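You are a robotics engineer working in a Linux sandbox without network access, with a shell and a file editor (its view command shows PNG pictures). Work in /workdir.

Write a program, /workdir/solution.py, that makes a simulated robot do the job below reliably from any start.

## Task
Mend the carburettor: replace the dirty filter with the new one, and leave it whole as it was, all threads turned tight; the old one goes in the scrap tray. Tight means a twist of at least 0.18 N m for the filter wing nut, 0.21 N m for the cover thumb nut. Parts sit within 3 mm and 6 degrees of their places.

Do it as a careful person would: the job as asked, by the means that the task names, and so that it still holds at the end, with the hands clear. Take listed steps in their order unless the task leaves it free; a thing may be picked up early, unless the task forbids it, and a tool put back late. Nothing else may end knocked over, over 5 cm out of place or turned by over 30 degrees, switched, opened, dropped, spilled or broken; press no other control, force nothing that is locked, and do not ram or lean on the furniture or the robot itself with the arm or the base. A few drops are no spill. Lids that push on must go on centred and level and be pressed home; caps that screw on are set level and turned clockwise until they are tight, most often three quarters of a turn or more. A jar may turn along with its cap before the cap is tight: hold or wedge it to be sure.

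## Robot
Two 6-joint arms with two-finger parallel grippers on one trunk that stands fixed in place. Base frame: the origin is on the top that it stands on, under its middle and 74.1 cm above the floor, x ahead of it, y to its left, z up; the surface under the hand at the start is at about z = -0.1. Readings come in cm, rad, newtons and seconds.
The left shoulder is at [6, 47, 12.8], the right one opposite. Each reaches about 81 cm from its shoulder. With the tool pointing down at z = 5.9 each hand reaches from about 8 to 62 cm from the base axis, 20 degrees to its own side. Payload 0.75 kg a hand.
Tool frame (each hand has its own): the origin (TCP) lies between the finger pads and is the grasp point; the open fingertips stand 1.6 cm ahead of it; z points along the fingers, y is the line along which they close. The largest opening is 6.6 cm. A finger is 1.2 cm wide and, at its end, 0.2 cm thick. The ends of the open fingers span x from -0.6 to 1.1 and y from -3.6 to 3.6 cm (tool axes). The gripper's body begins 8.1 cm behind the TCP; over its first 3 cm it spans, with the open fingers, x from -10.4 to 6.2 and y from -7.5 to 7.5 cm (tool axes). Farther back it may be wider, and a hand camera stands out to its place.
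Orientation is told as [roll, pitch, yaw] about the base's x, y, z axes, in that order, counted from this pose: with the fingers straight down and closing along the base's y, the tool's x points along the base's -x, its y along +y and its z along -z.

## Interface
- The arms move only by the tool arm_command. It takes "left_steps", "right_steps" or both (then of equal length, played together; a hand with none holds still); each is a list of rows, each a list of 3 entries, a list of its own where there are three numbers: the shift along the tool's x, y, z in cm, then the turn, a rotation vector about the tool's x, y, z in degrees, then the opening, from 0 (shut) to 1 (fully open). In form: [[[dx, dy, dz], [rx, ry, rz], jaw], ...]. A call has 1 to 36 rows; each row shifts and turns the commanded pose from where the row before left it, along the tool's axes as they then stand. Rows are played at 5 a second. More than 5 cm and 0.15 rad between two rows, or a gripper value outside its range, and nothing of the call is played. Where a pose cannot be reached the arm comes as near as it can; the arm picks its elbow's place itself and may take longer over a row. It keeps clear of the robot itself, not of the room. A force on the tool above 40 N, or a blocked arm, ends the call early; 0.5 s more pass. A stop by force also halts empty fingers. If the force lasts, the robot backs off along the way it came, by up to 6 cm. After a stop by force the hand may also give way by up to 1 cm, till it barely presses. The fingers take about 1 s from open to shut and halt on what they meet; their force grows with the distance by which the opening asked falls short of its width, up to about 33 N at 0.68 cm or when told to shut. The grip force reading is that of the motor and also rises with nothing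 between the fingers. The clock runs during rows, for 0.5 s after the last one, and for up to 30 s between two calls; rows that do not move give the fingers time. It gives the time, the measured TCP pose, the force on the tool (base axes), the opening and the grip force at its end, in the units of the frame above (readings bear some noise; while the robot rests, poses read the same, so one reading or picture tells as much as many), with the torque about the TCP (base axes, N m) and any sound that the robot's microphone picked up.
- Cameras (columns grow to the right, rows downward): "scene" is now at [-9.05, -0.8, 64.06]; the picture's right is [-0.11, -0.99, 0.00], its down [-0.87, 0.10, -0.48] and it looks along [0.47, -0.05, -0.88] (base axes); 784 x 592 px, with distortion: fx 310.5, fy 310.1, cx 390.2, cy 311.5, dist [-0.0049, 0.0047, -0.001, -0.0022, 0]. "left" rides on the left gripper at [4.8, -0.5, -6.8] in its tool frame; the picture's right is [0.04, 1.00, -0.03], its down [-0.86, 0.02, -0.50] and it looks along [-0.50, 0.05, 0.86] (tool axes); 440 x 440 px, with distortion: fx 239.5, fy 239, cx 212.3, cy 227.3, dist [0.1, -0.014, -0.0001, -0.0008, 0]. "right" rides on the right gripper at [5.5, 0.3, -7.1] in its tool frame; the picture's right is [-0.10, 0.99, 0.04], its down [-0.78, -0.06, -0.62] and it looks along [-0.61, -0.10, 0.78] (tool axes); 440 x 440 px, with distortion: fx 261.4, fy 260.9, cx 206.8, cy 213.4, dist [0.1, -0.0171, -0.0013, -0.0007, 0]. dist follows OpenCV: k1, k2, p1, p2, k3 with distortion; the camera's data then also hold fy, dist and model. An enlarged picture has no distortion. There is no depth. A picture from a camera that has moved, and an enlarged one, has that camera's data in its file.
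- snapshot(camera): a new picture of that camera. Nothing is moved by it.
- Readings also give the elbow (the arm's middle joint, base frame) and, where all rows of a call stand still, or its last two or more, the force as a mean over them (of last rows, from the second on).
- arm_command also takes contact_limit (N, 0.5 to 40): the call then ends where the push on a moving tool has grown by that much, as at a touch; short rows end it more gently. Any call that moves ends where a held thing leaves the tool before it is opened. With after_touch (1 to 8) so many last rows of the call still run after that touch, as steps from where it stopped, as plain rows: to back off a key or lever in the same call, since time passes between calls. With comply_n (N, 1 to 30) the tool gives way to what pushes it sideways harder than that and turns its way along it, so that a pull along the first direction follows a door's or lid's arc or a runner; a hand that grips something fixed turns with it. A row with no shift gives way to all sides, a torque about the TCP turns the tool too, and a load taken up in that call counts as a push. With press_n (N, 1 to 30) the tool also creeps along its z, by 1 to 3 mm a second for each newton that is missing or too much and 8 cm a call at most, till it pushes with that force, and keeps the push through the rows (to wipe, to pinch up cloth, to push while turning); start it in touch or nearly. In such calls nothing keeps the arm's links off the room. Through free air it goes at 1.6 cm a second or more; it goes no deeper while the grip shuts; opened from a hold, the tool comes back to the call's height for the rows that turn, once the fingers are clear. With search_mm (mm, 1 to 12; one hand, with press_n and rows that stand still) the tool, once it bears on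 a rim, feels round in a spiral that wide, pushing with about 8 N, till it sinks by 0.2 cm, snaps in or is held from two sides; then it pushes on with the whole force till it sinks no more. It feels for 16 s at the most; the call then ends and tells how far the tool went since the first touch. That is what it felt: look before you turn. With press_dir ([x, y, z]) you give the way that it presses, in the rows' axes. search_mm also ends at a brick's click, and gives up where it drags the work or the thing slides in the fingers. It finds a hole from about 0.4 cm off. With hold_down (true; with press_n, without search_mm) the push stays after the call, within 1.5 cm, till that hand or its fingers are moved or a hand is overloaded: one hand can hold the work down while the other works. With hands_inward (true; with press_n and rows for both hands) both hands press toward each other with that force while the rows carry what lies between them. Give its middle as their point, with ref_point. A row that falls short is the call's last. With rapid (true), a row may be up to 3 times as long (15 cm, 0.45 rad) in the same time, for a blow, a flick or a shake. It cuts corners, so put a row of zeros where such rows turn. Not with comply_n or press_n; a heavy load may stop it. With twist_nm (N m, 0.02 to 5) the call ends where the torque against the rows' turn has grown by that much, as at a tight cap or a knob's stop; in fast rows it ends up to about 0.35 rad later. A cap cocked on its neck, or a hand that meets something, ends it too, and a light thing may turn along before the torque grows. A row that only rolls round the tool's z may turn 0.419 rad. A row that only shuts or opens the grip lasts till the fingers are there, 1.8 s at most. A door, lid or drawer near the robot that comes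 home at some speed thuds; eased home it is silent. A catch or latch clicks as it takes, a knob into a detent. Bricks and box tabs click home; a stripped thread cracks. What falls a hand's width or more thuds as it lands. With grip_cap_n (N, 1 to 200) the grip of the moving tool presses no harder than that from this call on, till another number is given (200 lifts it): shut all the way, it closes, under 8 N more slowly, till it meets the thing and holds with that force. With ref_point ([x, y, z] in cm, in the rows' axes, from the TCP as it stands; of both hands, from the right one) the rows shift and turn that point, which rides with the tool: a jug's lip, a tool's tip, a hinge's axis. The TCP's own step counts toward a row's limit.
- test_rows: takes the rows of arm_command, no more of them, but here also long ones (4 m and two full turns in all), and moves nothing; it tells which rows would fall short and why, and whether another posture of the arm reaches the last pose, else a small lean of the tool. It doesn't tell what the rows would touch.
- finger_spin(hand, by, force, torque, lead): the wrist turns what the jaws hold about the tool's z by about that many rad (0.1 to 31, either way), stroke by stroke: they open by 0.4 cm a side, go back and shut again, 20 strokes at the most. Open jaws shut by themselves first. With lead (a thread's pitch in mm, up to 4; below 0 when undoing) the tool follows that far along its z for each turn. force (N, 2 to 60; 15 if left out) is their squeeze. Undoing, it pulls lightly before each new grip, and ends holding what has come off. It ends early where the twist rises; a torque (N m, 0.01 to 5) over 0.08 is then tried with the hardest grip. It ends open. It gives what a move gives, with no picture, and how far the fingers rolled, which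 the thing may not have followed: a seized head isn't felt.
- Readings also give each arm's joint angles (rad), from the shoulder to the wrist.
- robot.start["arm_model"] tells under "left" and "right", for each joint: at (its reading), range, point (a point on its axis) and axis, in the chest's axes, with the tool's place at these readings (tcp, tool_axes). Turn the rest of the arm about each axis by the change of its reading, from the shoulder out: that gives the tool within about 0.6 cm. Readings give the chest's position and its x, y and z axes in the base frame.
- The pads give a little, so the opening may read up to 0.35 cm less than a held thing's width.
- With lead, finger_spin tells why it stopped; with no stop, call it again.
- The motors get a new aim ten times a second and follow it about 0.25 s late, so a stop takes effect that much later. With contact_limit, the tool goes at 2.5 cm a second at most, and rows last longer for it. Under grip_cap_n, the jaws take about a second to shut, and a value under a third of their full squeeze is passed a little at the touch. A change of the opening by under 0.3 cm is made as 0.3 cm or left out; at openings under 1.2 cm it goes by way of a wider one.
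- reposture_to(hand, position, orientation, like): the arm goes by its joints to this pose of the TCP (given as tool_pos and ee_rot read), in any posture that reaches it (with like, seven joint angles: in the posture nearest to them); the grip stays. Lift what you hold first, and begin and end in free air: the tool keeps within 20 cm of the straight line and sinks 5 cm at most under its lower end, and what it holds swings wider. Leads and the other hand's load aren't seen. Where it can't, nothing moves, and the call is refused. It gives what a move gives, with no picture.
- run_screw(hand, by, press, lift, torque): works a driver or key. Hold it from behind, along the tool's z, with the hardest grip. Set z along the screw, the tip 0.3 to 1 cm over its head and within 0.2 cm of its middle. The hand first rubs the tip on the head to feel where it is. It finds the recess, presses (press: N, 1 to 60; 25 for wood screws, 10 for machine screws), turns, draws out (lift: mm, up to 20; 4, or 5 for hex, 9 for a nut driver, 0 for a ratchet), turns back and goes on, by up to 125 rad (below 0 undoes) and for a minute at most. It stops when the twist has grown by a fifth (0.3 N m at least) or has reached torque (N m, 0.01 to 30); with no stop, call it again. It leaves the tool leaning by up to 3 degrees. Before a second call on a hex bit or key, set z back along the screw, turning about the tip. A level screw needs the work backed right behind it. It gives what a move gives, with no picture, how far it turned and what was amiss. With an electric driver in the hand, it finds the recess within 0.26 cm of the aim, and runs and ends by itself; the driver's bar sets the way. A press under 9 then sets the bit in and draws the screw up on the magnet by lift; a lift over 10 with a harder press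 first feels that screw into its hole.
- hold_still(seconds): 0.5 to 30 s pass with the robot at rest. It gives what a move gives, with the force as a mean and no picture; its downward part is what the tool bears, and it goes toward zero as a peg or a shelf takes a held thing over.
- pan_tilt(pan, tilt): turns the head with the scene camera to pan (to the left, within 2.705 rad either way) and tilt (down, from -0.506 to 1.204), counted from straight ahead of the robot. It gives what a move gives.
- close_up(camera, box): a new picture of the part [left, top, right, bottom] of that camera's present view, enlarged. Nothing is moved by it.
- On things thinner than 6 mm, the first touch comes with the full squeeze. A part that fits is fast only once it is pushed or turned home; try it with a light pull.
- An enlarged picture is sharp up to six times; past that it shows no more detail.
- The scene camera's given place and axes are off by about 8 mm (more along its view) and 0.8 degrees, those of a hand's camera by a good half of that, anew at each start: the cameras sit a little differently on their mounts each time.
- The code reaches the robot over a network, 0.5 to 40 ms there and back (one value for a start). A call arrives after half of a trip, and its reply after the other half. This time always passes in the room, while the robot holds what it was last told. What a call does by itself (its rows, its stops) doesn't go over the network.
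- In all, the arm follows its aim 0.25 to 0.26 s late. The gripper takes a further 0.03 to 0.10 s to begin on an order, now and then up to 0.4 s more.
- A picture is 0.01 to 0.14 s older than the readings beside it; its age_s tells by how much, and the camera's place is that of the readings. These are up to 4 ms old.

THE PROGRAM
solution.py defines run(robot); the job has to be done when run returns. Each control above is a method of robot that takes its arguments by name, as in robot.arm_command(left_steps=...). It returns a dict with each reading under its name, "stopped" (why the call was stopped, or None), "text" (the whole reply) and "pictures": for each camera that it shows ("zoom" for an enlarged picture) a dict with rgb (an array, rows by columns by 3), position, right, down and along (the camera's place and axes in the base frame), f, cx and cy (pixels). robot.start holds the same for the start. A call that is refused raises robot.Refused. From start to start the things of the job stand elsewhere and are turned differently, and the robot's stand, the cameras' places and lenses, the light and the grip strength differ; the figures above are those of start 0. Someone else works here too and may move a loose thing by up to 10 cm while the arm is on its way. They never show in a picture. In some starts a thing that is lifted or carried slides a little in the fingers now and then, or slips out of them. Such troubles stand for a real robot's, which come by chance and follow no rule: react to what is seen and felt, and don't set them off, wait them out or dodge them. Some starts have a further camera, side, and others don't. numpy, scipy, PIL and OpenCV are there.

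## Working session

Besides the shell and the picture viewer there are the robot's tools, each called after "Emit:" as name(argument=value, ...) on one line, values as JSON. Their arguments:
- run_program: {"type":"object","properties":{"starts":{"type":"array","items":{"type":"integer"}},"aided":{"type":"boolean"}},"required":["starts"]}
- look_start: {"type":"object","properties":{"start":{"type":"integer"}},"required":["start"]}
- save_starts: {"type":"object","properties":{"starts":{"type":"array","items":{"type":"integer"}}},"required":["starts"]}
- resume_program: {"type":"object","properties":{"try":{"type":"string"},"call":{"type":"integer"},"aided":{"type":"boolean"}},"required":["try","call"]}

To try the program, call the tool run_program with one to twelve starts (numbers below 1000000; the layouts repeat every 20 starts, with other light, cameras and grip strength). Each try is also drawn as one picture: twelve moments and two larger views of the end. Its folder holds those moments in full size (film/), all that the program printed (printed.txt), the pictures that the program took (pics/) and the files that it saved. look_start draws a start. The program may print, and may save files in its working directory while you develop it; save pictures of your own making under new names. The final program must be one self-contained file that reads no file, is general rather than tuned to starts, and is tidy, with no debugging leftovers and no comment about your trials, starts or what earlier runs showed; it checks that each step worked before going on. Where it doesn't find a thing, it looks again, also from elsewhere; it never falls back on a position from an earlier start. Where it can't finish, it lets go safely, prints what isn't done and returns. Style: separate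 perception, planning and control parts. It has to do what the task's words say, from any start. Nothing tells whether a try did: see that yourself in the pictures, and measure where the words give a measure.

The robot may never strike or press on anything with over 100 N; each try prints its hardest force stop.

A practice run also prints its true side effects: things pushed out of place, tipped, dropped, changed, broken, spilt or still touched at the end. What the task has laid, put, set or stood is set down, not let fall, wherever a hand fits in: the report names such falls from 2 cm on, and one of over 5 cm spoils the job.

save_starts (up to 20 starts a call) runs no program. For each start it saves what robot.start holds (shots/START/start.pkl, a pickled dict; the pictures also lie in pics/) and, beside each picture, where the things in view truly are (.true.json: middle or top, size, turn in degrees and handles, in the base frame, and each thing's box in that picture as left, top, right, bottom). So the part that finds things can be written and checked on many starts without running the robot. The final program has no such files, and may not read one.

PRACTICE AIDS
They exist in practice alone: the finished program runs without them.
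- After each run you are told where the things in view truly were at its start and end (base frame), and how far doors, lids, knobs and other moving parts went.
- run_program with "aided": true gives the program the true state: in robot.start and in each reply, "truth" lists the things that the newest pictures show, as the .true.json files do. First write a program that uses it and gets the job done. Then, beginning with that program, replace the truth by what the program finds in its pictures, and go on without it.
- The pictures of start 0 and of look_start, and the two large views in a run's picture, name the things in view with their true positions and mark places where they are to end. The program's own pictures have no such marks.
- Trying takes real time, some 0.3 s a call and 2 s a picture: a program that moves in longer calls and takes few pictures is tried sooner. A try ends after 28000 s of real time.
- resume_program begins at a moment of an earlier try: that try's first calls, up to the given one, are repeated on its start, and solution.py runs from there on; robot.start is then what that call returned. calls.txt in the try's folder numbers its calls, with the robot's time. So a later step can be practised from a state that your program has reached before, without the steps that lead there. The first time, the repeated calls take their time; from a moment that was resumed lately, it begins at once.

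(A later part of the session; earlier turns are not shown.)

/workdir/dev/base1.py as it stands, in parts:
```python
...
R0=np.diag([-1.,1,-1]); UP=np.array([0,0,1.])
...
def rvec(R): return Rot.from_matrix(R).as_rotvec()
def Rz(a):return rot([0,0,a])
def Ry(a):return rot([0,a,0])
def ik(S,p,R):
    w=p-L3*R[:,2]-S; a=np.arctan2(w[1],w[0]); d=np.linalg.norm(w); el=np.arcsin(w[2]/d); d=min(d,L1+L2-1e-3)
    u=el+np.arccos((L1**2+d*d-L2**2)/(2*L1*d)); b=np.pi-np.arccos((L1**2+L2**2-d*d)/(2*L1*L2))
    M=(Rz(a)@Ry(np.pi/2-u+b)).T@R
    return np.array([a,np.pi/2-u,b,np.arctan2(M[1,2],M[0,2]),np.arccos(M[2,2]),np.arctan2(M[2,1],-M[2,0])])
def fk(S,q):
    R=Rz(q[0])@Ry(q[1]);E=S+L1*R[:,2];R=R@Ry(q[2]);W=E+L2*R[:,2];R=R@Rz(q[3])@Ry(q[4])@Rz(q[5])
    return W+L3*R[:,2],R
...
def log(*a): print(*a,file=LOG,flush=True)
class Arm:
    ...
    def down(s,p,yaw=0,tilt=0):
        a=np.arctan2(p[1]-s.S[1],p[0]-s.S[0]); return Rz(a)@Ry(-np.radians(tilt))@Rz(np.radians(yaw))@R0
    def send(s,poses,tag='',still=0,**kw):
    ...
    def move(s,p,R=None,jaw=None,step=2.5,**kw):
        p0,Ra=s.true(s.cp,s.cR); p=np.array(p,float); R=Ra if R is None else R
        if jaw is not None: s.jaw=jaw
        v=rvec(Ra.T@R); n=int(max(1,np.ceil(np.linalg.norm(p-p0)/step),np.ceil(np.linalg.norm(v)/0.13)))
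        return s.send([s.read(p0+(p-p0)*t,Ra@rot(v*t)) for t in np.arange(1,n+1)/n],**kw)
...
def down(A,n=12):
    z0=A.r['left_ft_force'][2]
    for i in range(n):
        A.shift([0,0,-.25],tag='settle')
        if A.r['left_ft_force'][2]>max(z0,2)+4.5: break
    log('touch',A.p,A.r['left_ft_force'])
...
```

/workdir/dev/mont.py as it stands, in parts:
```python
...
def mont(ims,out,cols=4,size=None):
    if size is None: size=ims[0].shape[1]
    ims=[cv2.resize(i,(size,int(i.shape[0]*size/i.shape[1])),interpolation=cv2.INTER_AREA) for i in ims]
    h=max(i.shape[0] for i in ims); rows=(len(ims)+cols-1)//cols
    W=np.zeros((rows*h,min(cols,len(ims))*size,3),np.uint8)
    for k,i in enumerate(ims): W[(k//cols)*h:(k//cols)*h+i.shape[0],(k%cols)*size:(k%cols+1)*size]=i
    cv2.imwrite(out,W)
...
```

View /tmp/m.png

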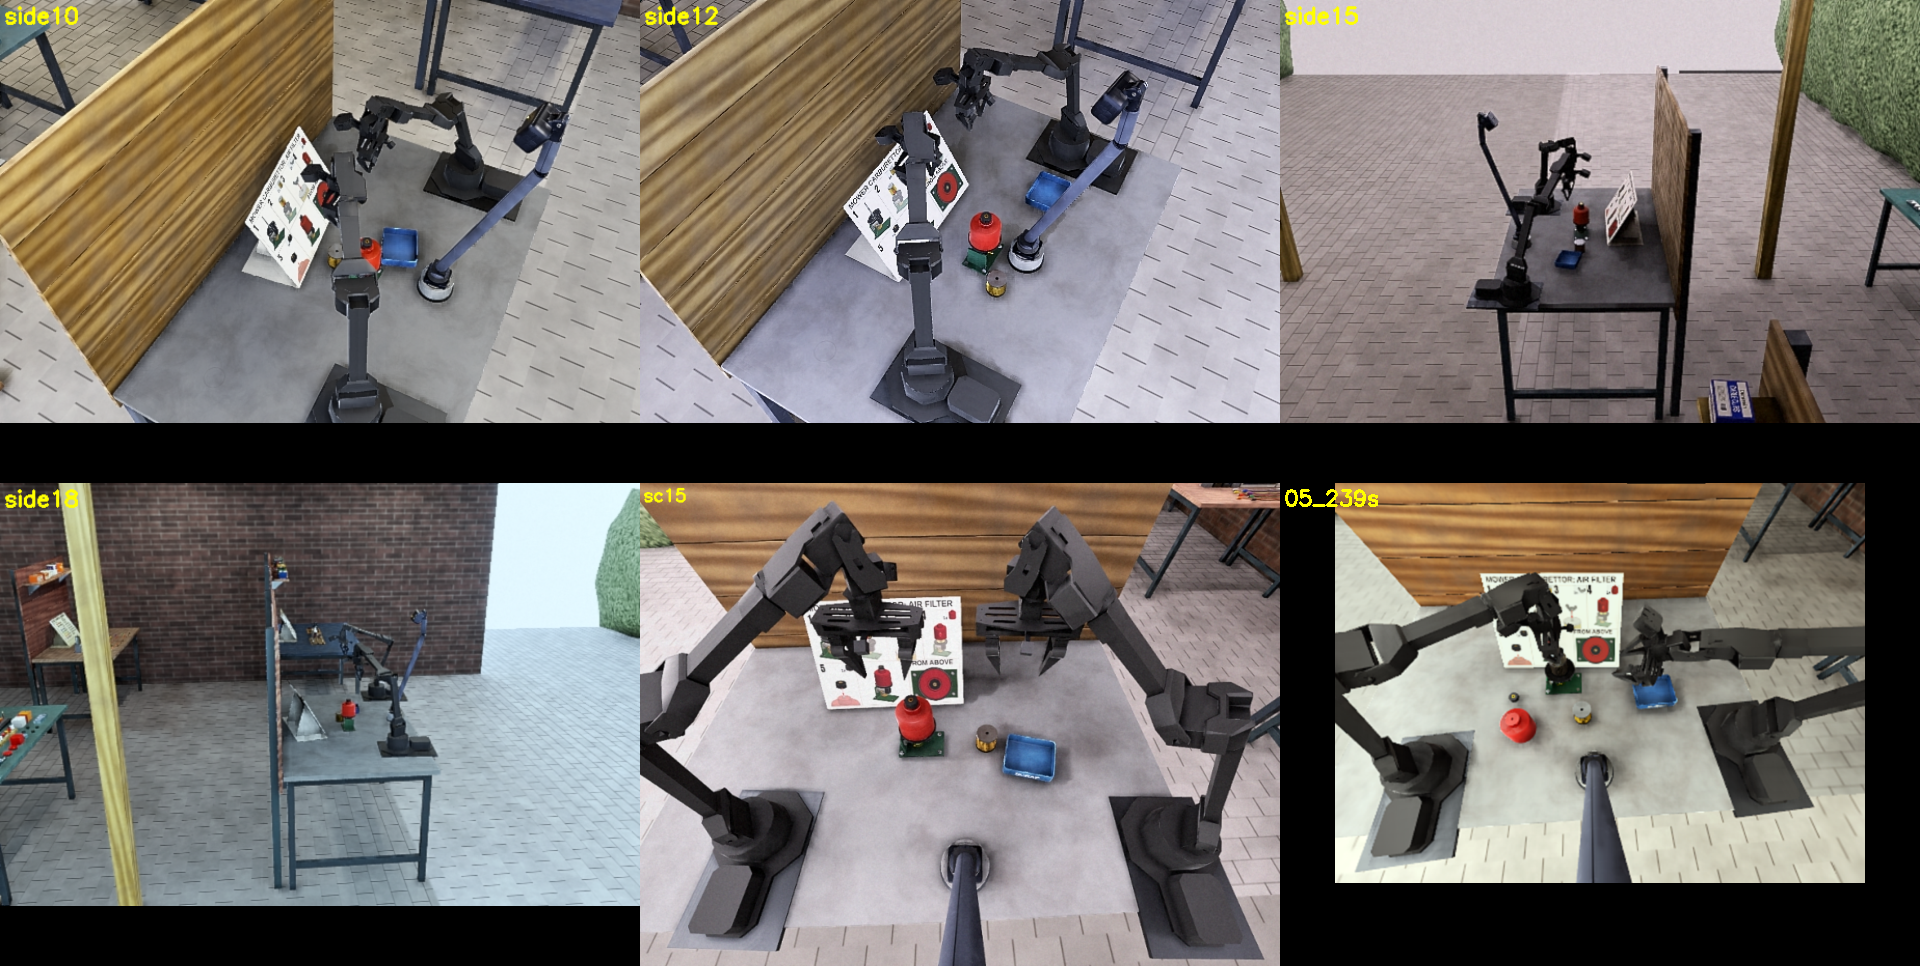

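```bash
mkdir -p /workdir/src && cd /workdir && cat > /tmp/exp.py <<'E'
L1=30.585
def fused(A):
    r=np.array(A.r[A.h+'_joint angles']); sg=-1 if A.h=='left' else 1
    q=np.array([sg*r[0],r[1]+.19595,r[3]-.19595,sg*r[4],r[5],sg*r[6]])
    def res(x):
        p,R=fk(A.S,x); return np.r_[(x-q)/.0006,(p-A.rp)/.015,rvec(A.rR.T@R)/.0006]
    r0=res(q); J=np.array([(res(q+1e-5*e)-r0)/1e-5 for e in np.eye(6)]).T
    return q-np.linalg.lstsq(J,r0,rcond=None)[0],q
def run(robot):
    A=Arm(robot,'left'); B=Arm(robot,'right'); L=[]
    r=robot.test_rows(left_steps=[[[0,0,1],[0,0,0],1]]); log({k:v for k,v in r.items() if k!='pictures'})
    r=robot.test_rows(left_steps=[[[-100,0,1],[0,0,0],1]]); log({k:v for k,v in r.items() if k!='pictures'})
    for i in range(3):
        A.send([],still=1); log(fused(A)[0]*1000)
    log(A.r['text'])
    B.move([30,-45,28],B.down([30,-45,0]))
    P=np.array([22,22,28.]); A.move(P,Rz(0)@R0)
    if robot.start['left_tool_pos'][1]<11:
        for yaw in (0,-90):
            A.move(P,Rz(np.radians(yaw))@R0)
            Pb=np.array([22,-8,36.]); B.move(Pb,Rz(np.pi/2)@Ry(-np.radians(55))@R0)
            pic=robot.close_up(camera='right',box=[60,60,380,380])['pictures']['zoom']; L.append((pic,A.rp,A.rR))
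        Pb=np.array([3,-20,30.]); B.move([10,-20,30]); B.move(Pb,B.down(Pb,0,45))
        L.append((robot.snapshot(camera='right')['pictures']['right'],A.rp,A.rR))
        pickle.dump(L,open('shape.pkl','wb'))
        B.move([30,-45,28],B.down([30,-45,0]))
    L=[]
    for P in ([48,50,21.],[36,50,5.]):
        P=np.array(P); A.move([32,45,28],A.down([32,45,0])); A.move(P,A.down(P)); q=ik(A.S,A.cp,A.cR)
        for s,n in ((-1,16),(1,22),(-1,22)):
            for i in range(n):
                q=q+s*np.array([1,2,2,1,1,1.5])*.001; A.send([fk(A.S,q)]); L.append((q,*fused(A),A.r['left_ft_force']))
    pickle.dump(L,open('log.pkl','wb'))
E
cat dev/base1.py /tmp/exp.py > solution.py
```

```text
(no output)
```

Emit:
run_program(starts=[0,6], aided=true)

```text
start 0: the program ran to its end; ended at 118 s after 141 calls; force stops 0; side effects: none; picture: runs/016_start0/film.png
truly, at the start (base frame, cm): new filter middle [17.5, 2.0, 2.8], turned 49.0 degrees; filter cover middle [30.7, 7.7, 13.3], turned -93.0 degrees; cover thumb nut middle [30.7, 7.7, 18.8], turned 178.0 degrees; scrap tray top [23.3, -22.6, 0.3], turned -91.0 degrees; leaflet middle [47.5, 7.2, 13.2], turned -96.0 degrees; scrap tray middle [23.3, -22.6, 1.5], turned -91.0 degrees
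truly, at the end (base frame, cm): new filter middle [17.5, 2.0, 2.8], turned 49.0 degrees; filter cover middle [30.7, 7.7, 13.3], turned -93.0 degrees; cover thumb nut middle [30.7, 7.7, 18.8], turned 178.0 degrees; scrap tray top [23.3, -22.6, 0.3], turned -91.0 degrees; scrap tray middle [23.3, -22.6, 1.5], turned -91.0 degrees; leaflet middle [47.5, 7.2, 13.2], turned -96.0 degrees

start 6: the program ran to its end; ended at 104 s after 131 calls; force stops 0; side effects: none; picture: runs/016_start6/film.png
truly, at the start (base frame, cm): new filter middle [32.5, -6.6, 2.4], turned -30.0 degrees; filter cover middle [22.9, 12.0, 12.9], turned -89.0 degrees; cover thumb nut middle [22.9, 12.0, 18.3], turned -89.0 degrees; scrap tray top [18.4, -17.0, -0.1], turned -94.0 degrees; scrap tray middle [18.4, -17.0, 1.1], turned -94.0 degrees; leaflet middle [49.9, 3.2, 12.8], turned -85.0 degrees
truly, at the end (base frame, cm): new filter middle [32.5, -6.6, 2.4], turned -30.0 degrees; filter cover middle [22.9, 12.0, 12.9], turned -89.0 degrees; cover thumb nut middle [22.9, 12.0, 18.3], turned -89.0 degrees; scrap tray top [18.4, -17.0, -0.1], turned -94.0 degrees; scrap tray middle [18.4, -17.0, 1.1], turned -94.0 degrees
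```

```bash
cd /workdir; head -40 runs/016_start0/log.txt | cut -c1-600
```

```text
{'stopped': None, 'text': 'every row is in reach', 'every row is in reach': '', 'truth': [{'name': 'new filter', 'centre': [17.5, 2.0, 2.8], 'size': [5.6, 5.6, 5.8], 'yaw': 49.0, 'tilt': 0, 'foot_top_z': [-0.1, 5.7]}, {'name': 'filter cover', 'centre': [30.7, 7.7, 13.3], 'size': [8.6, 8.6, 9.2], 'yaw': -93.0, 'tilt': 0, 'foot_top_z': [8.7, 17.9]}, {'name': 'cover thumb nut', 'centre': [30.7, 7.7, 18.8], 'size': [3.2, 3.2, 1.6], 'yaw': 178.0, 'tilt': 0, 'foot_top_z': [18.0, 19.6]}, {'name': 'scrap tray', 'top': [23.3, -22.6, 0.3], 'size': [12.0, 10.0], 'yaw': -91.0}, {'name': 'leaflet', 'centre
{'stopped': None, 'text': 'left hand would fall short: row 1 (row 1: joint 5 at its end (1 is at the shoulder); short by 98.9 cm and 0.0 rad; no clear posture reaches the last pose from here)', 'left hand would fall short': 'row 1 (row 1: joint 5 at its end (1 is at the shoulder); short by 98.9 cm and 0.0 rad; no clear posture reaches the last pose from here)', 'truth': [{'name': 'new filter', 'centre': [17.5, 2.0, 2.8], 'size': [5.6, 5.6, 5.8], 'yaw': 49.0, 'tilt': 0, 'foot_top_z': [-0.1, 5.7]}, {'name': 'filter cover', 'centre': [30.7, 7.7, 13.3], 'size': [8.6, 8.6, 9.2], 'yaw': -93.0, 'tilt
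       t=0.8 p=[27.22 10.19 34.29] z=[-0.51  0.98] yaw=-0 e=[ 0.05 -0.01 -0.04] F=[3.9, -6.5, 6.1] Mz=-0.02 gap=6.59 gf=0.1  
[-1048.66   628.72   349.74     1.62  2182.64 -1043.83]
       t=1.5 p=[27.22 10.19 34.29] z=[-0.51  0.98] yaw=-0 e=[ 0.05 -0.01 -0.04] F=[3.7, -6.3, 5.4] Mz=-0.05 gap=6.59 gf=0.0  
[-1048.66   628.72   349.74     1.62  2182.64 -1043.83]
       t=2.2 p=[27.22 10.19 34.29] z=[-0.51  0.98] yaw=-0 e=[ 0.05 -0.01 -0.04] F=[3.8, -6.2, 6.3] Mz=-0.05 gap=6.59 gf=0.0  
[-1048.66   628.72   349.74     1.62  2182.64 -1043.83]
clock: 2.2
left_tool_pos: [27.22, 10.19, 34.29]
left_ee_rot: [0.017, 0.009, -0.004]
left_ft_force: [3.8, -6.2, 6.3]
left_mean force: [3.72, -5.92, 6.07]
left_moment: [0.04, 0.09, -0.05]
left_finger_gap: 6.59
left_grip_force: 0.0
left_joint angles: [1.049, 0.433, 0.0, 0.546, -0.002, 2.183, 1.044]
left_elbow: [15.01, 31.39, 37.5]
right_tool_pos: [25.6, -13.47, 34.34]
right_ee_rot: [-0.019, 0.012, 0.005]
right_ft_force: [0.0, -0.3, 0.2]
right_mean force: [-0.43, -0.36, 0.02]
right_moment: [0.06, 0.0, 0.02]
right_finger_gap: 6.59
right_grip_force: 0.0
right_joint angles: [1.04, 0.225, 0.0, 0.876, 0.002, 2.063, 1.035]
right_elbow: [12.3, -36.22, 40.7]
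left joints allow a turn about the tool's z of: [4.014, -1.92]
chest position: [-0.01, -0.0, 12.8]
chest axes: [[1.0, 0.0, 0.0], [0.0, 1.0, 0.0], [0.0, 0.0, 1.0]]
head pan, tilt: [-0.115, 1.073]
       t=5.3 p=[ 30.14 -44.95  27.91] z=[-0.13  0.91] yaw=5 e=[ 0.14  0.05 -0.09] F=[4.3, 1.1, 3.7] Mz=-0.09 gap=6.59 gf=0.1  
       t=7.1 p=[21.92 21.85 27.92] z=[-0.29  0.17] yaw=-0 e=[-0.08 -0.15 -0.08] F=[2.7, -5.1, 3.6] Mz=0.08 gap=6.59 gf=0.1  
       t=7.8 p=[21.95 21.85 27.93] z=[-0.17  0.06] yaw=-0 e=[-0.05 -0.15 -0.07] F=[2.5, -3.5, 3.4] Mz=0.03 gap=6.59 gf=0.0  
       t=11.5 p=[22.04 -8.68 35.6 ] z=[ 0.48 46.64] yaw=89 e=[ 0.04 -0.68 -0.4 ] F=[-2.4, -5.2, -3.5] Mz=0.04 gap=6.59 gf=0.1  
       t=14.7 p=[21.9  21.97 27.94] z=[ 0.   -0.17] yaw=-90 e=[-0.1  -0.03 -0.06] F=[0.6, -3.5, 0.8] Mz=0.06 gap=6.59 gf=0.1  
       t=15.4 p=[22.05 -8.54 35.72] z=[ 0.38 46.77] yaw=89 e=[ 0.05 -0.54 -0.28] F=[-3.6, -4.4, -4.5] Mz=-0.06 gap=6.59 gf=0.0  
       t=17.5 p=[ 10.07 -20.15  30.26] z=[ 0.38 47.1 ] yaw=91 e=[ 0.07 -0.15  0.26] F=[3.0, 1.1, 3.7] Mz=0.1 gap=6.59 gf=0.0  
       t=18.6 p=[  2.95 -20.35  29.53] z=[-3.66 40.3 ] yaw=97 e=[-0.05 -0.35 -0.47] F=[0.2, -2.5, -4.9] Mz=0.07 gap=6.59 gf=0.1  
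       t=22.1 p=[ 29.63 -44.79  27.55] z=[-0.1   1.08] yaw=6 e=[-0.37  0.21 -0.45] F=[-4.7, 0.2, -5.4] Mz=0.11 gap=6.59 gf=0.0  
```

```bash
cd /workdir; cat > dev/plotfr.py <<'E'
import numpy as np,pickle,cv2
W=np.full((4*330,6*320,3),255,np.uint8)
r=0
for s in (0,6):
  LL=pickle.load(open(f'runs/016_start{s}/log.pkl','rb'))
  for L in (LL[:60],LL[60:]):
    C=np.array([l[0] for l in L]);Q=np.array([l[1] for l in L])
    for j in range(6):
        m=C[:,j].mean()
        for y in (-20,-10,0,10,20): cv2.line(W,(j*320+5,r*330+165-y*7),(j*320+310,r*330+165-y*7),(220,220,220))
        for D,col in((C,(255,0,0)),(Q,(0,0,255))):
            pts=np.c_[j*320+5+np.arange(len(D))*5,r*330+165-(D[:,j]-m)*7000]
            cv2.polylines(W,[(pts*16).astype(np.int32)],False,col,1,cv2.LINE_AA,4)
    r+=1
cv2.imwrite('/tmp/a.png',W)
L=pickle.load(open('runs/016_start0/shape.pkl','rb'))
ims=[]
for pic,p,R in L:
    ims.append(cv2.resize((255*(pic['rgb'][...,::-1]/255.)**.6).astype(np.uint8),(640,640)))
cv2.imwrite('/tmp/b.png',np.hstack(ims))
E
python dev/plotfr.py
```

```text
(no output)
```

View /tmp/a.png

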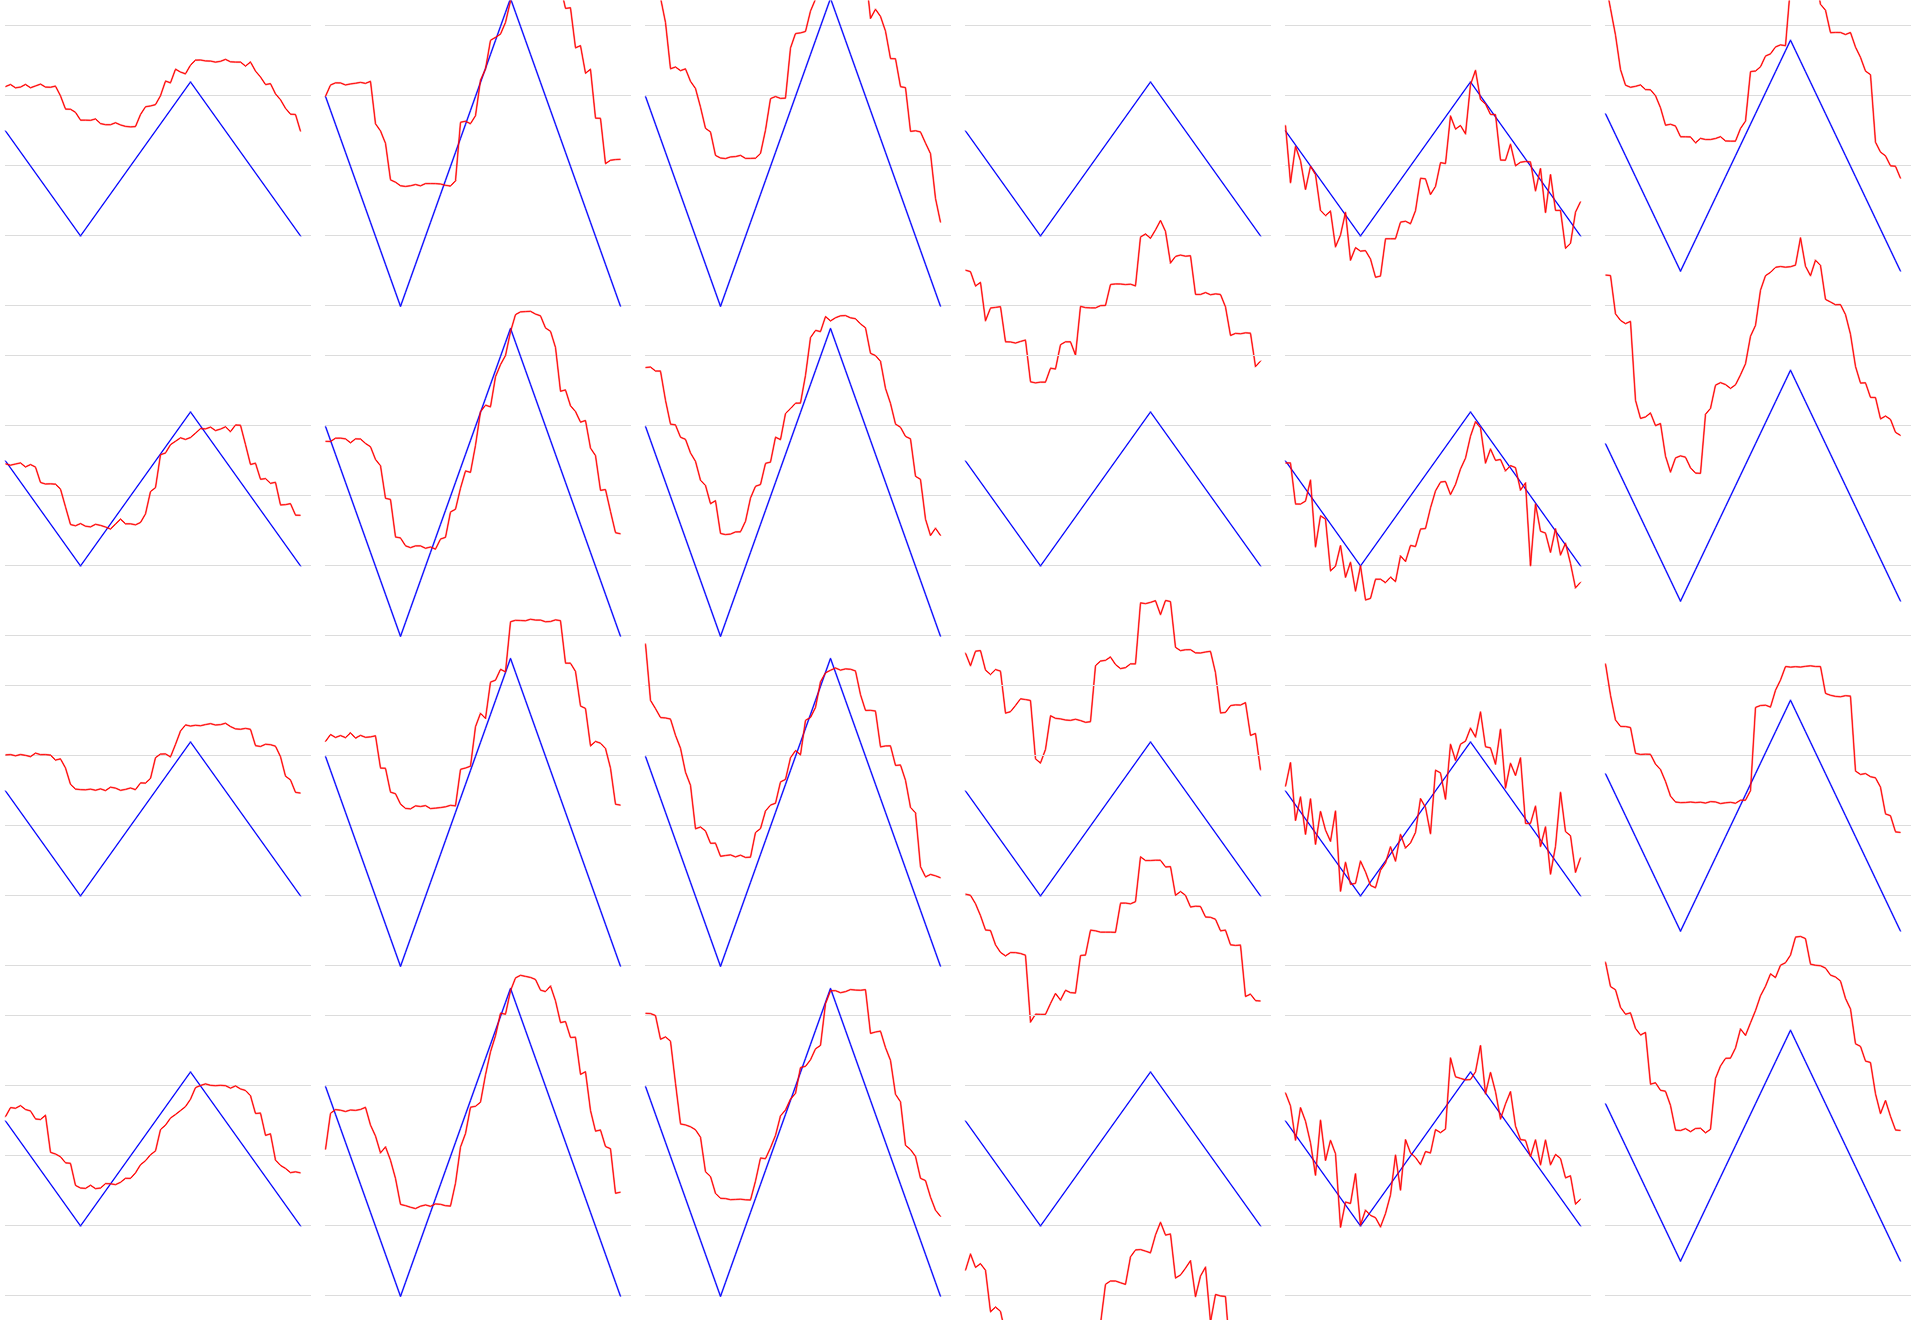

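View /tmp/b.png

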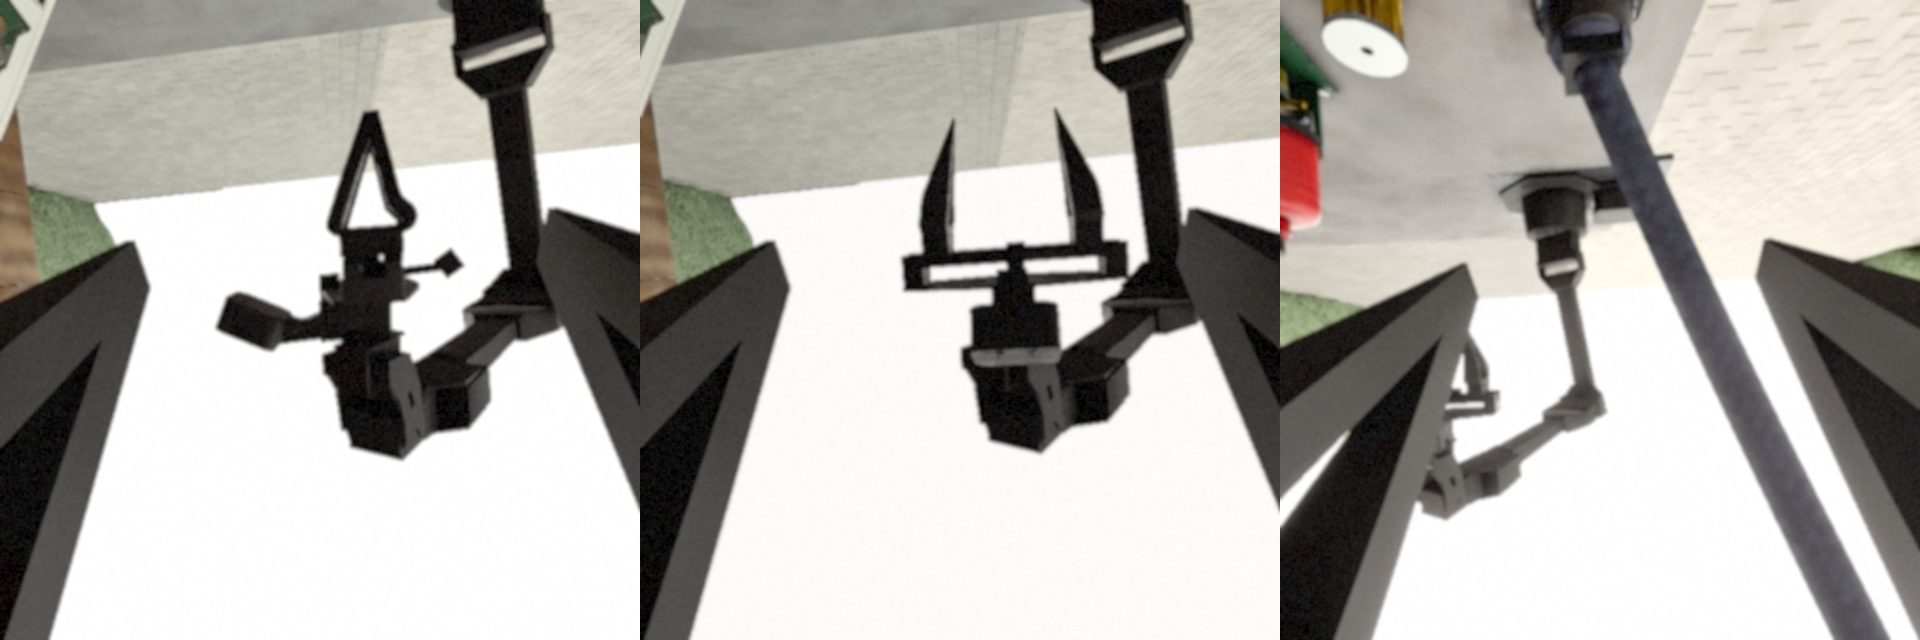

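```bash
cd /workdir; sed -n '41,50p' runs/016_start0/log.txt | cut -c1-250; echo; sed -n '32,42p' runs/016_start6/log.txt | cut -c1-250; python - <<'E'
import pickle,numpy as np
np.set_printoptions(precision=1,suppress=True,linewidth=200)
L=pickle.load(open('runs/016_start6/log.pkl','rb'))
for l in L[:40]: print((l[1]-l[0])*1000,(l[2]-l[1])*1000,l[3])
E
```

```text
       t=25.2 p=[31.72 44.89 27.5 ] z=[-0.77 -0.91] yaw=-5 e=[-0.28 -0.11 -0.5 ] F=[-4.0, -0.2, -3.3] Mz=-0.09 gap=6.59 gf=0.0  
       t=27.3 p=[47.49 49.77 20.44] z=[-0.96 -1.26] yaw=3 e=[-0.51 -0.23 -0.56] F=[-7.8, -0.4, -2.5] Mz=-0.12 gap=6.59 gf=0.0  
       t=28.0 p=[47.67 49.78 20.6 ] z=[-0.73 -1.25] yaw=3 e=[-0.38 -0.16 -0.54] F=[-7.4, -0.8, -3.2] Mz=-0.09 gap=6.59 gf=0.1  
       t=28.8 p=[47.91 49.8  20.62] z=[-0.21 -1.22] yaw=4 e=[-0.18 -0.08 -0.67] F=[-0.5, 0.2, -1.2] Mz=-0.12 gap=6.59 gf=0.1  
       t=29.5 p=[47.85 49.73 20.66] z=[-0.43 -1.35] yaw=4 e=[-0.29 -0.09 -0.77] F=[-5.0, -0.4, -4.1] Mz=-0.09 gap=6.59 gf=0.1  
       t=30.2 p=[47.88 49.75 20.65] z=[-0.31 -1.29] yaw=4 e=[-0.31 -0.01 -0.93] F=[-2.5, 0.2, -3.4] Mz=-0.09 gap=6.59 gf=0.0  
       t=31.1 p=[48.04 49.67 20.76] z=[ 0.23 -1.59] yaw=4 e=[-0.19 -0.03 -0.97] F=[-1.2, -0.4, -0.9] Mz=-0.03 gap=6.59 gf=0.1  
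       t=31.9 p=[48.1  49.68 20.95] z=[ 0.4  -1.46] yaw=4 e=[-0.18  0.04 -0.92] F=[-3.1, -0.2, -3.6] Mz=-0.07 gap=6.59 gf=0.1  
       t=32.6 p=[48.12 49.7  20.95] z=[ 0.4  -1.46] yaw=4 e=[-0.2   0.12 -1.07] F=[-2.2, 0.8, -2.3] Mz=-0.06 gap=6.59 gf=0.1  
       t=33.3 p=[48.25 49.73 20.97] z=[ 0.68 -1.44] yaw=4 e=[-0.11  0.2  -1.2 ] F=[1.6, 0.4, -1.5] Mz=-0.1 gap=6.59 gf=0.1  

       t=5.5 p=[ 29.88 -45.09  27.72] z=[-0.57  0.65] yaw=4 e=[-0.12 -0.09 -0.28] F=[4.4, 1.3, 2.9] Mz=-0.08 gap=6.6 gf=0.0  
       t=7.0 p=[21.99 21.65 28.16] z=[-0.  0.] yaw=-0 e=[-0.01 -0.35  0.16] F=[3.1, -5.3, 3.9] Mz=-0.01 gap=6.6 gf=0.0  
       t=9.7 p=[31.78 45.09 27.66] z=[-0.86 -0.74] yaw=-4 e=[-0.22  0.09 -0.34] F=[-4.5, 0.2, -4.1] Mz=0.11 gap=6.6 gf=0.0  
       t=11.8 p=[47.52 49.84 20.41] z=[-0.92 -0.97] yaw=3 e=[-0.48 -0.16 -0.59] F=[-7.2, -0.2, -3.3] Mz=-0.1 gap=6.6 gf=0.0  
       t=12.6 p=[47.74 49.85 20.58] z=[-0.74 -0.96] yaw=3 e=[-0.31 -0.09 -0.56] F=[-6.4, -0.7, -2.2] Mz=-0.14 gap=6.6 gf=0.0  
       t=13.3 p=[47.85 49.85 20.79] z=[-0.51 -0.95] yaw=4 e=[-0.24 -0.03 -0.5 ] F=[-7.9, -1.5, -3.2] Mz=-0.12 gap=6.6 gf=0.1  
       t=14.0 p=[48.01 49.82 20.84] z=[ 0.07 -0.97] yaw=4 e=[-0.13 -0.   -0.59] F=[-0.8, 0.9, -0.4] Mz=-0.05 gap=6.6 gf=0.2  
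       t=14.7 p=[47.98 49.81 20.86] z=[-0.04 -1.09] yaw=4 e=[-0.21  0.05 -0.72] F=[-7.3, -0.3, -3.4] Mz=-0.05 gap=6.6 gf=0.1  
       t=15.4 p=[48.09 49.77 20.89] z=[ 0.26 -1.19] yaw=4 e=[-0.14  0.07 -0.84] F=[1.3, 0.8, -0.3] Mz=-0.03 gap=6.6 gf=0.0  
       t=16.1 p=[48.01 49.75 20.85] z=[-0.03 -1.21] yaw=4 e=[-0.27  0.11 -1.02] F=[-3.5, 0.1, -3.4] Mz=-0.05 gap=6.6 gf=0.1  
       t=17.1 p=[48.18 49.74 20.97] z=[ 0.5  -1.28] yaw=4 e=[-0.14  0.16 -1.05] F=[-0.8, 0.9, -2.9] Mz=-0.01 gap=6.6 gf=0.1  
[  5.2   2.1  16.1 -14.7   0.7  15.7] [-0.5 -0.2 -0.1 -0.3 -0.2 -0.2] [-6.4, -0.7, -2.2]
[  6.2   5.1  10.  -13.9   5.1  12.7] [-0.5  0.8  1.  -0.1  0.4  0.3] [-7.9, -1.5, -3.2]
[  7.    6.7  10.8 -14.1  -2.2  10.7] [-0.3  1.2  0.2  0.1 -0.3  0.8] [-0.8, 0.9, -0.4]
[  8.2   9.   11.5 -14.8   2.1  11.2] [-0.5  1.   0.5 -0.2  0.3 -0.2] [-7.3, -0.3, -3.4]
[  9.1  10.7  13.5 -15.9  -2.2  12.7] [-0.4  1.3  0.5 -0.1 -0.4 -0.2] [1.3, 0.8, -0.3]
[  9.9  13.4  15.3 -14.9   3.9  14.1] [-0.2  0.6  0.7 -0.1  0.6 -0.1] [-3.5, 0.1, -3.4]
[ 11.4  14.6  15.  -16.   -1.6  11.9] [-0.7  1.3  1.  -0.   0.   0.6] [-0.8, 0.9, -2.9]
[ 12.2  17.   15.2 -16.1   4.1  13.3] [-0.5  0.9  0.9  0.1  0.3  0.7] [-2.7, 0.4, -3.8]
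[ 13.2  18.7  13.7 -15.6   2.4  14.8] [-0.5  1.2  1.3  0.6  1.   0.7] [-1.4, -0.3, -4.3]
[ 14.1  20.8  13.9 -14.1   1.8  16.3] [-0.4  1.2  1.2  0.1  0.6  0.7] [0.8, 0.1, -1.8]
[ 14.4  22.9   9.7 -13.1   7.1  16.4] [0.3 1.  0.4 0.1 0.3 0.1] [0.1, 2.0, -3.9]
[ 15.6  20.3  11.9 -12.2  -3.3  17.1] [ 0.1  0.6  0.1  0.2 -0.3  0.9] [3.8, 0.4, -0.4]
[ 15.3  22.3  13.4 -11.5   1.8  16.9] [-0.6  0.6  0.7  0.5  0.6  0.6] [-0.5, 0.1, -3.7]
[ 13.9  20.9  13.6 -20.   -0.3  16.3] [ 0.8  0.1  0.5  1.  -0.2 -0.3] [2.5, 0.4, -1.5]
[ 14.3  22.7  15.6 -17.9   0.8  16.9] [-0.6  0.3  0.4 -0.1 -0.4  0.6] [0.0, 1.3, -2.9]
[ 15.2  23.2  15.7 -16.9   5.   18.4] [-0.5 -0.2  0.3 -0.1  0.4  0.6] [0.1, 2.0, -4.1]
[ 14.2  20.6  13.8 -17.9   2.4  16.9] [-0.5  0.4  0.2 -0.1 -0.   0.6] [3.4, 0.8, -1.2]
[ 13.3  18.5  11.9 -17.4  -0.5  15.5] [-0.6  0.4  0.1  0.4 -0.1  0.5] [-1.6, 0.9, -3.1]
[ 12.1  16.9   9.6 -16.9  -1.8  13.9] [-0.4  0.   0.4 -0.1  0.3  0.6] [4.0, 0.1, 0.2]
[ 11.3  14.8   7.9 -18.9  -0.3  12.4] [-0.6  0.1  0.1  0.9 -0.2  0.6] [3.7, -0.1, 0.1]
[ 10.1  13.    5.6 -18.5  -0.3  10.8] [-0.4 -0.   0.5 -0.5  0.7  0.7] [1.7, 0.9, 0.5]
[  9.5  10.6   3.6 -19.8   1.    9.5] [-0.8  0.4  0.4 -0.2  0.4  0.5] [4.4, 0.5, 2.4]
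[  8.4   8.6   5.1 -20.9  -2.    8. ] [-0.7  0.3  0.9 -0.1  0.4  0.5] [6.1, 0.1, 3.6]
[  7.1   6.7   3.7 -16.5   0.8   6.2] [-0.4  0.3  0.3  0.5 -0.4  0.8] [-1.5, -0.5, 0.0]
[  6.2   4.8   4.2 -17.4  -2.2   4.8] [-0.5  0.2  0.8  0.4  0.6  0.7] [3.7, -0.5, 3.5]
[  5.4   3.    3.1 -14.9  -2.4   3.4] [-0.7 -0.1 -0.  -0.1 -0.2  0.6] [0.0, -0.1, 2.4]
[  4.2   0.9   1.3 -16.   -1.9   1.8] [-0.5  0.  -0.3 -0.  -0.7  0.7] [1.2, 0.7, 3.0]
[  4.1   4.2   2.4 -17.2   1.9   0.7] [0.5 0.8 0.7 0.2 0.5 0.3] [-3.4, -0.7, 0.2]
[  3.1   2.3   0.7 -18.2  -0.4  -0.8] [ 0.6  0.6  0.3  0.2 -0.2  0.3] [-0.5, -0.7, 2.1]
[  2.8   0.6   1.8 -19.2  -5.1  -0.9] [-0.1  0.3  0.2  0.2 -0.5  0.9] [3.6, -0.3, 3.0]
[  4.8   4.2   0.8 -20.2   3.    9.5] [-0.1 -0.3 -0.8  0.2 -0.5  1. ] [-2.5, -1.2, 0.2]
[  4.3   4.2  -1.8 -17.    1.6   8.2] [-0.6 -0.2 -0.2  0.  -0.2  0.8] [-2.7, -1.1, 0.6]
[  3.3   1.4   1.2 -18.   -3.2   6.8] [-0.6  0.5  0.9  0.   0.6  0.7] [3.4, 0.4, 2.5]
[  1.9   4.6  -0.4 -19.1   3.7   5. ] [-0.2  0.3  0.5  0.1  0.8  1. ] [-4.0, -1.1, 0.0]
[  2.7   2.9  -1.  -19.8   0.4   5.9] [ 0.   0.1  0.  -0.2  0.1 -0.4] [2.3, 0.0, 2.0]
[  3.6   2.4   0.7 -14.4   1.7   5.9] [ 0.1  0.5  0.4  0.4 -0.3  0.1] [-1.3, -1.3, 0.5]
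[  3.4   0.1  -0.1 -15.9   1.1   6.3] [0.3 0.9 1.1 0.9 0.3 0.2] [1.4, -0.6, 3.1]
[  2.3   5.2  -1.7 -16.9   2.    4.7] [0.4 0.7 0.7 0.9 0.5 0.3] [-2.1, -0.6, 1.1]
[  3.4   7.4   0.6 -15.9   1.7   6.3] [ 0.3  0.5  0.4  0.9 -0.3  0.2] [-0.9, -0.7, 0.6]
[  4.3   9.4   2.3 -14.9   6.3   7.7] [0.4 0.5 0.7 0.9 0.1 0.3] [-2.8, -0.5, -0.6]
```

```bash
cd /workdir/runs; python - <<'E'
import cv2,numpy as np,sys
sys.path.insert(0,'../dev'); from mont import mont
fs=['007_start0/pics/019_zoom','007_start0/pics/018_right','009_start0/pics/145_zoom','009_start0/pics/154_zoom','011_start0/pics/339_zoom','010_start0/pics/200_zoom','011_start0/pics/362_zoom','009_start0/pics/110_zoom','008_start0/pics/094_zoom']
mont([(255*(cv2.imread(f+'.png')/255.)**.7).astype(np.uint8) for f in fs],'/tmp/m.png',3,520)
E
```

```text
(no output)
```

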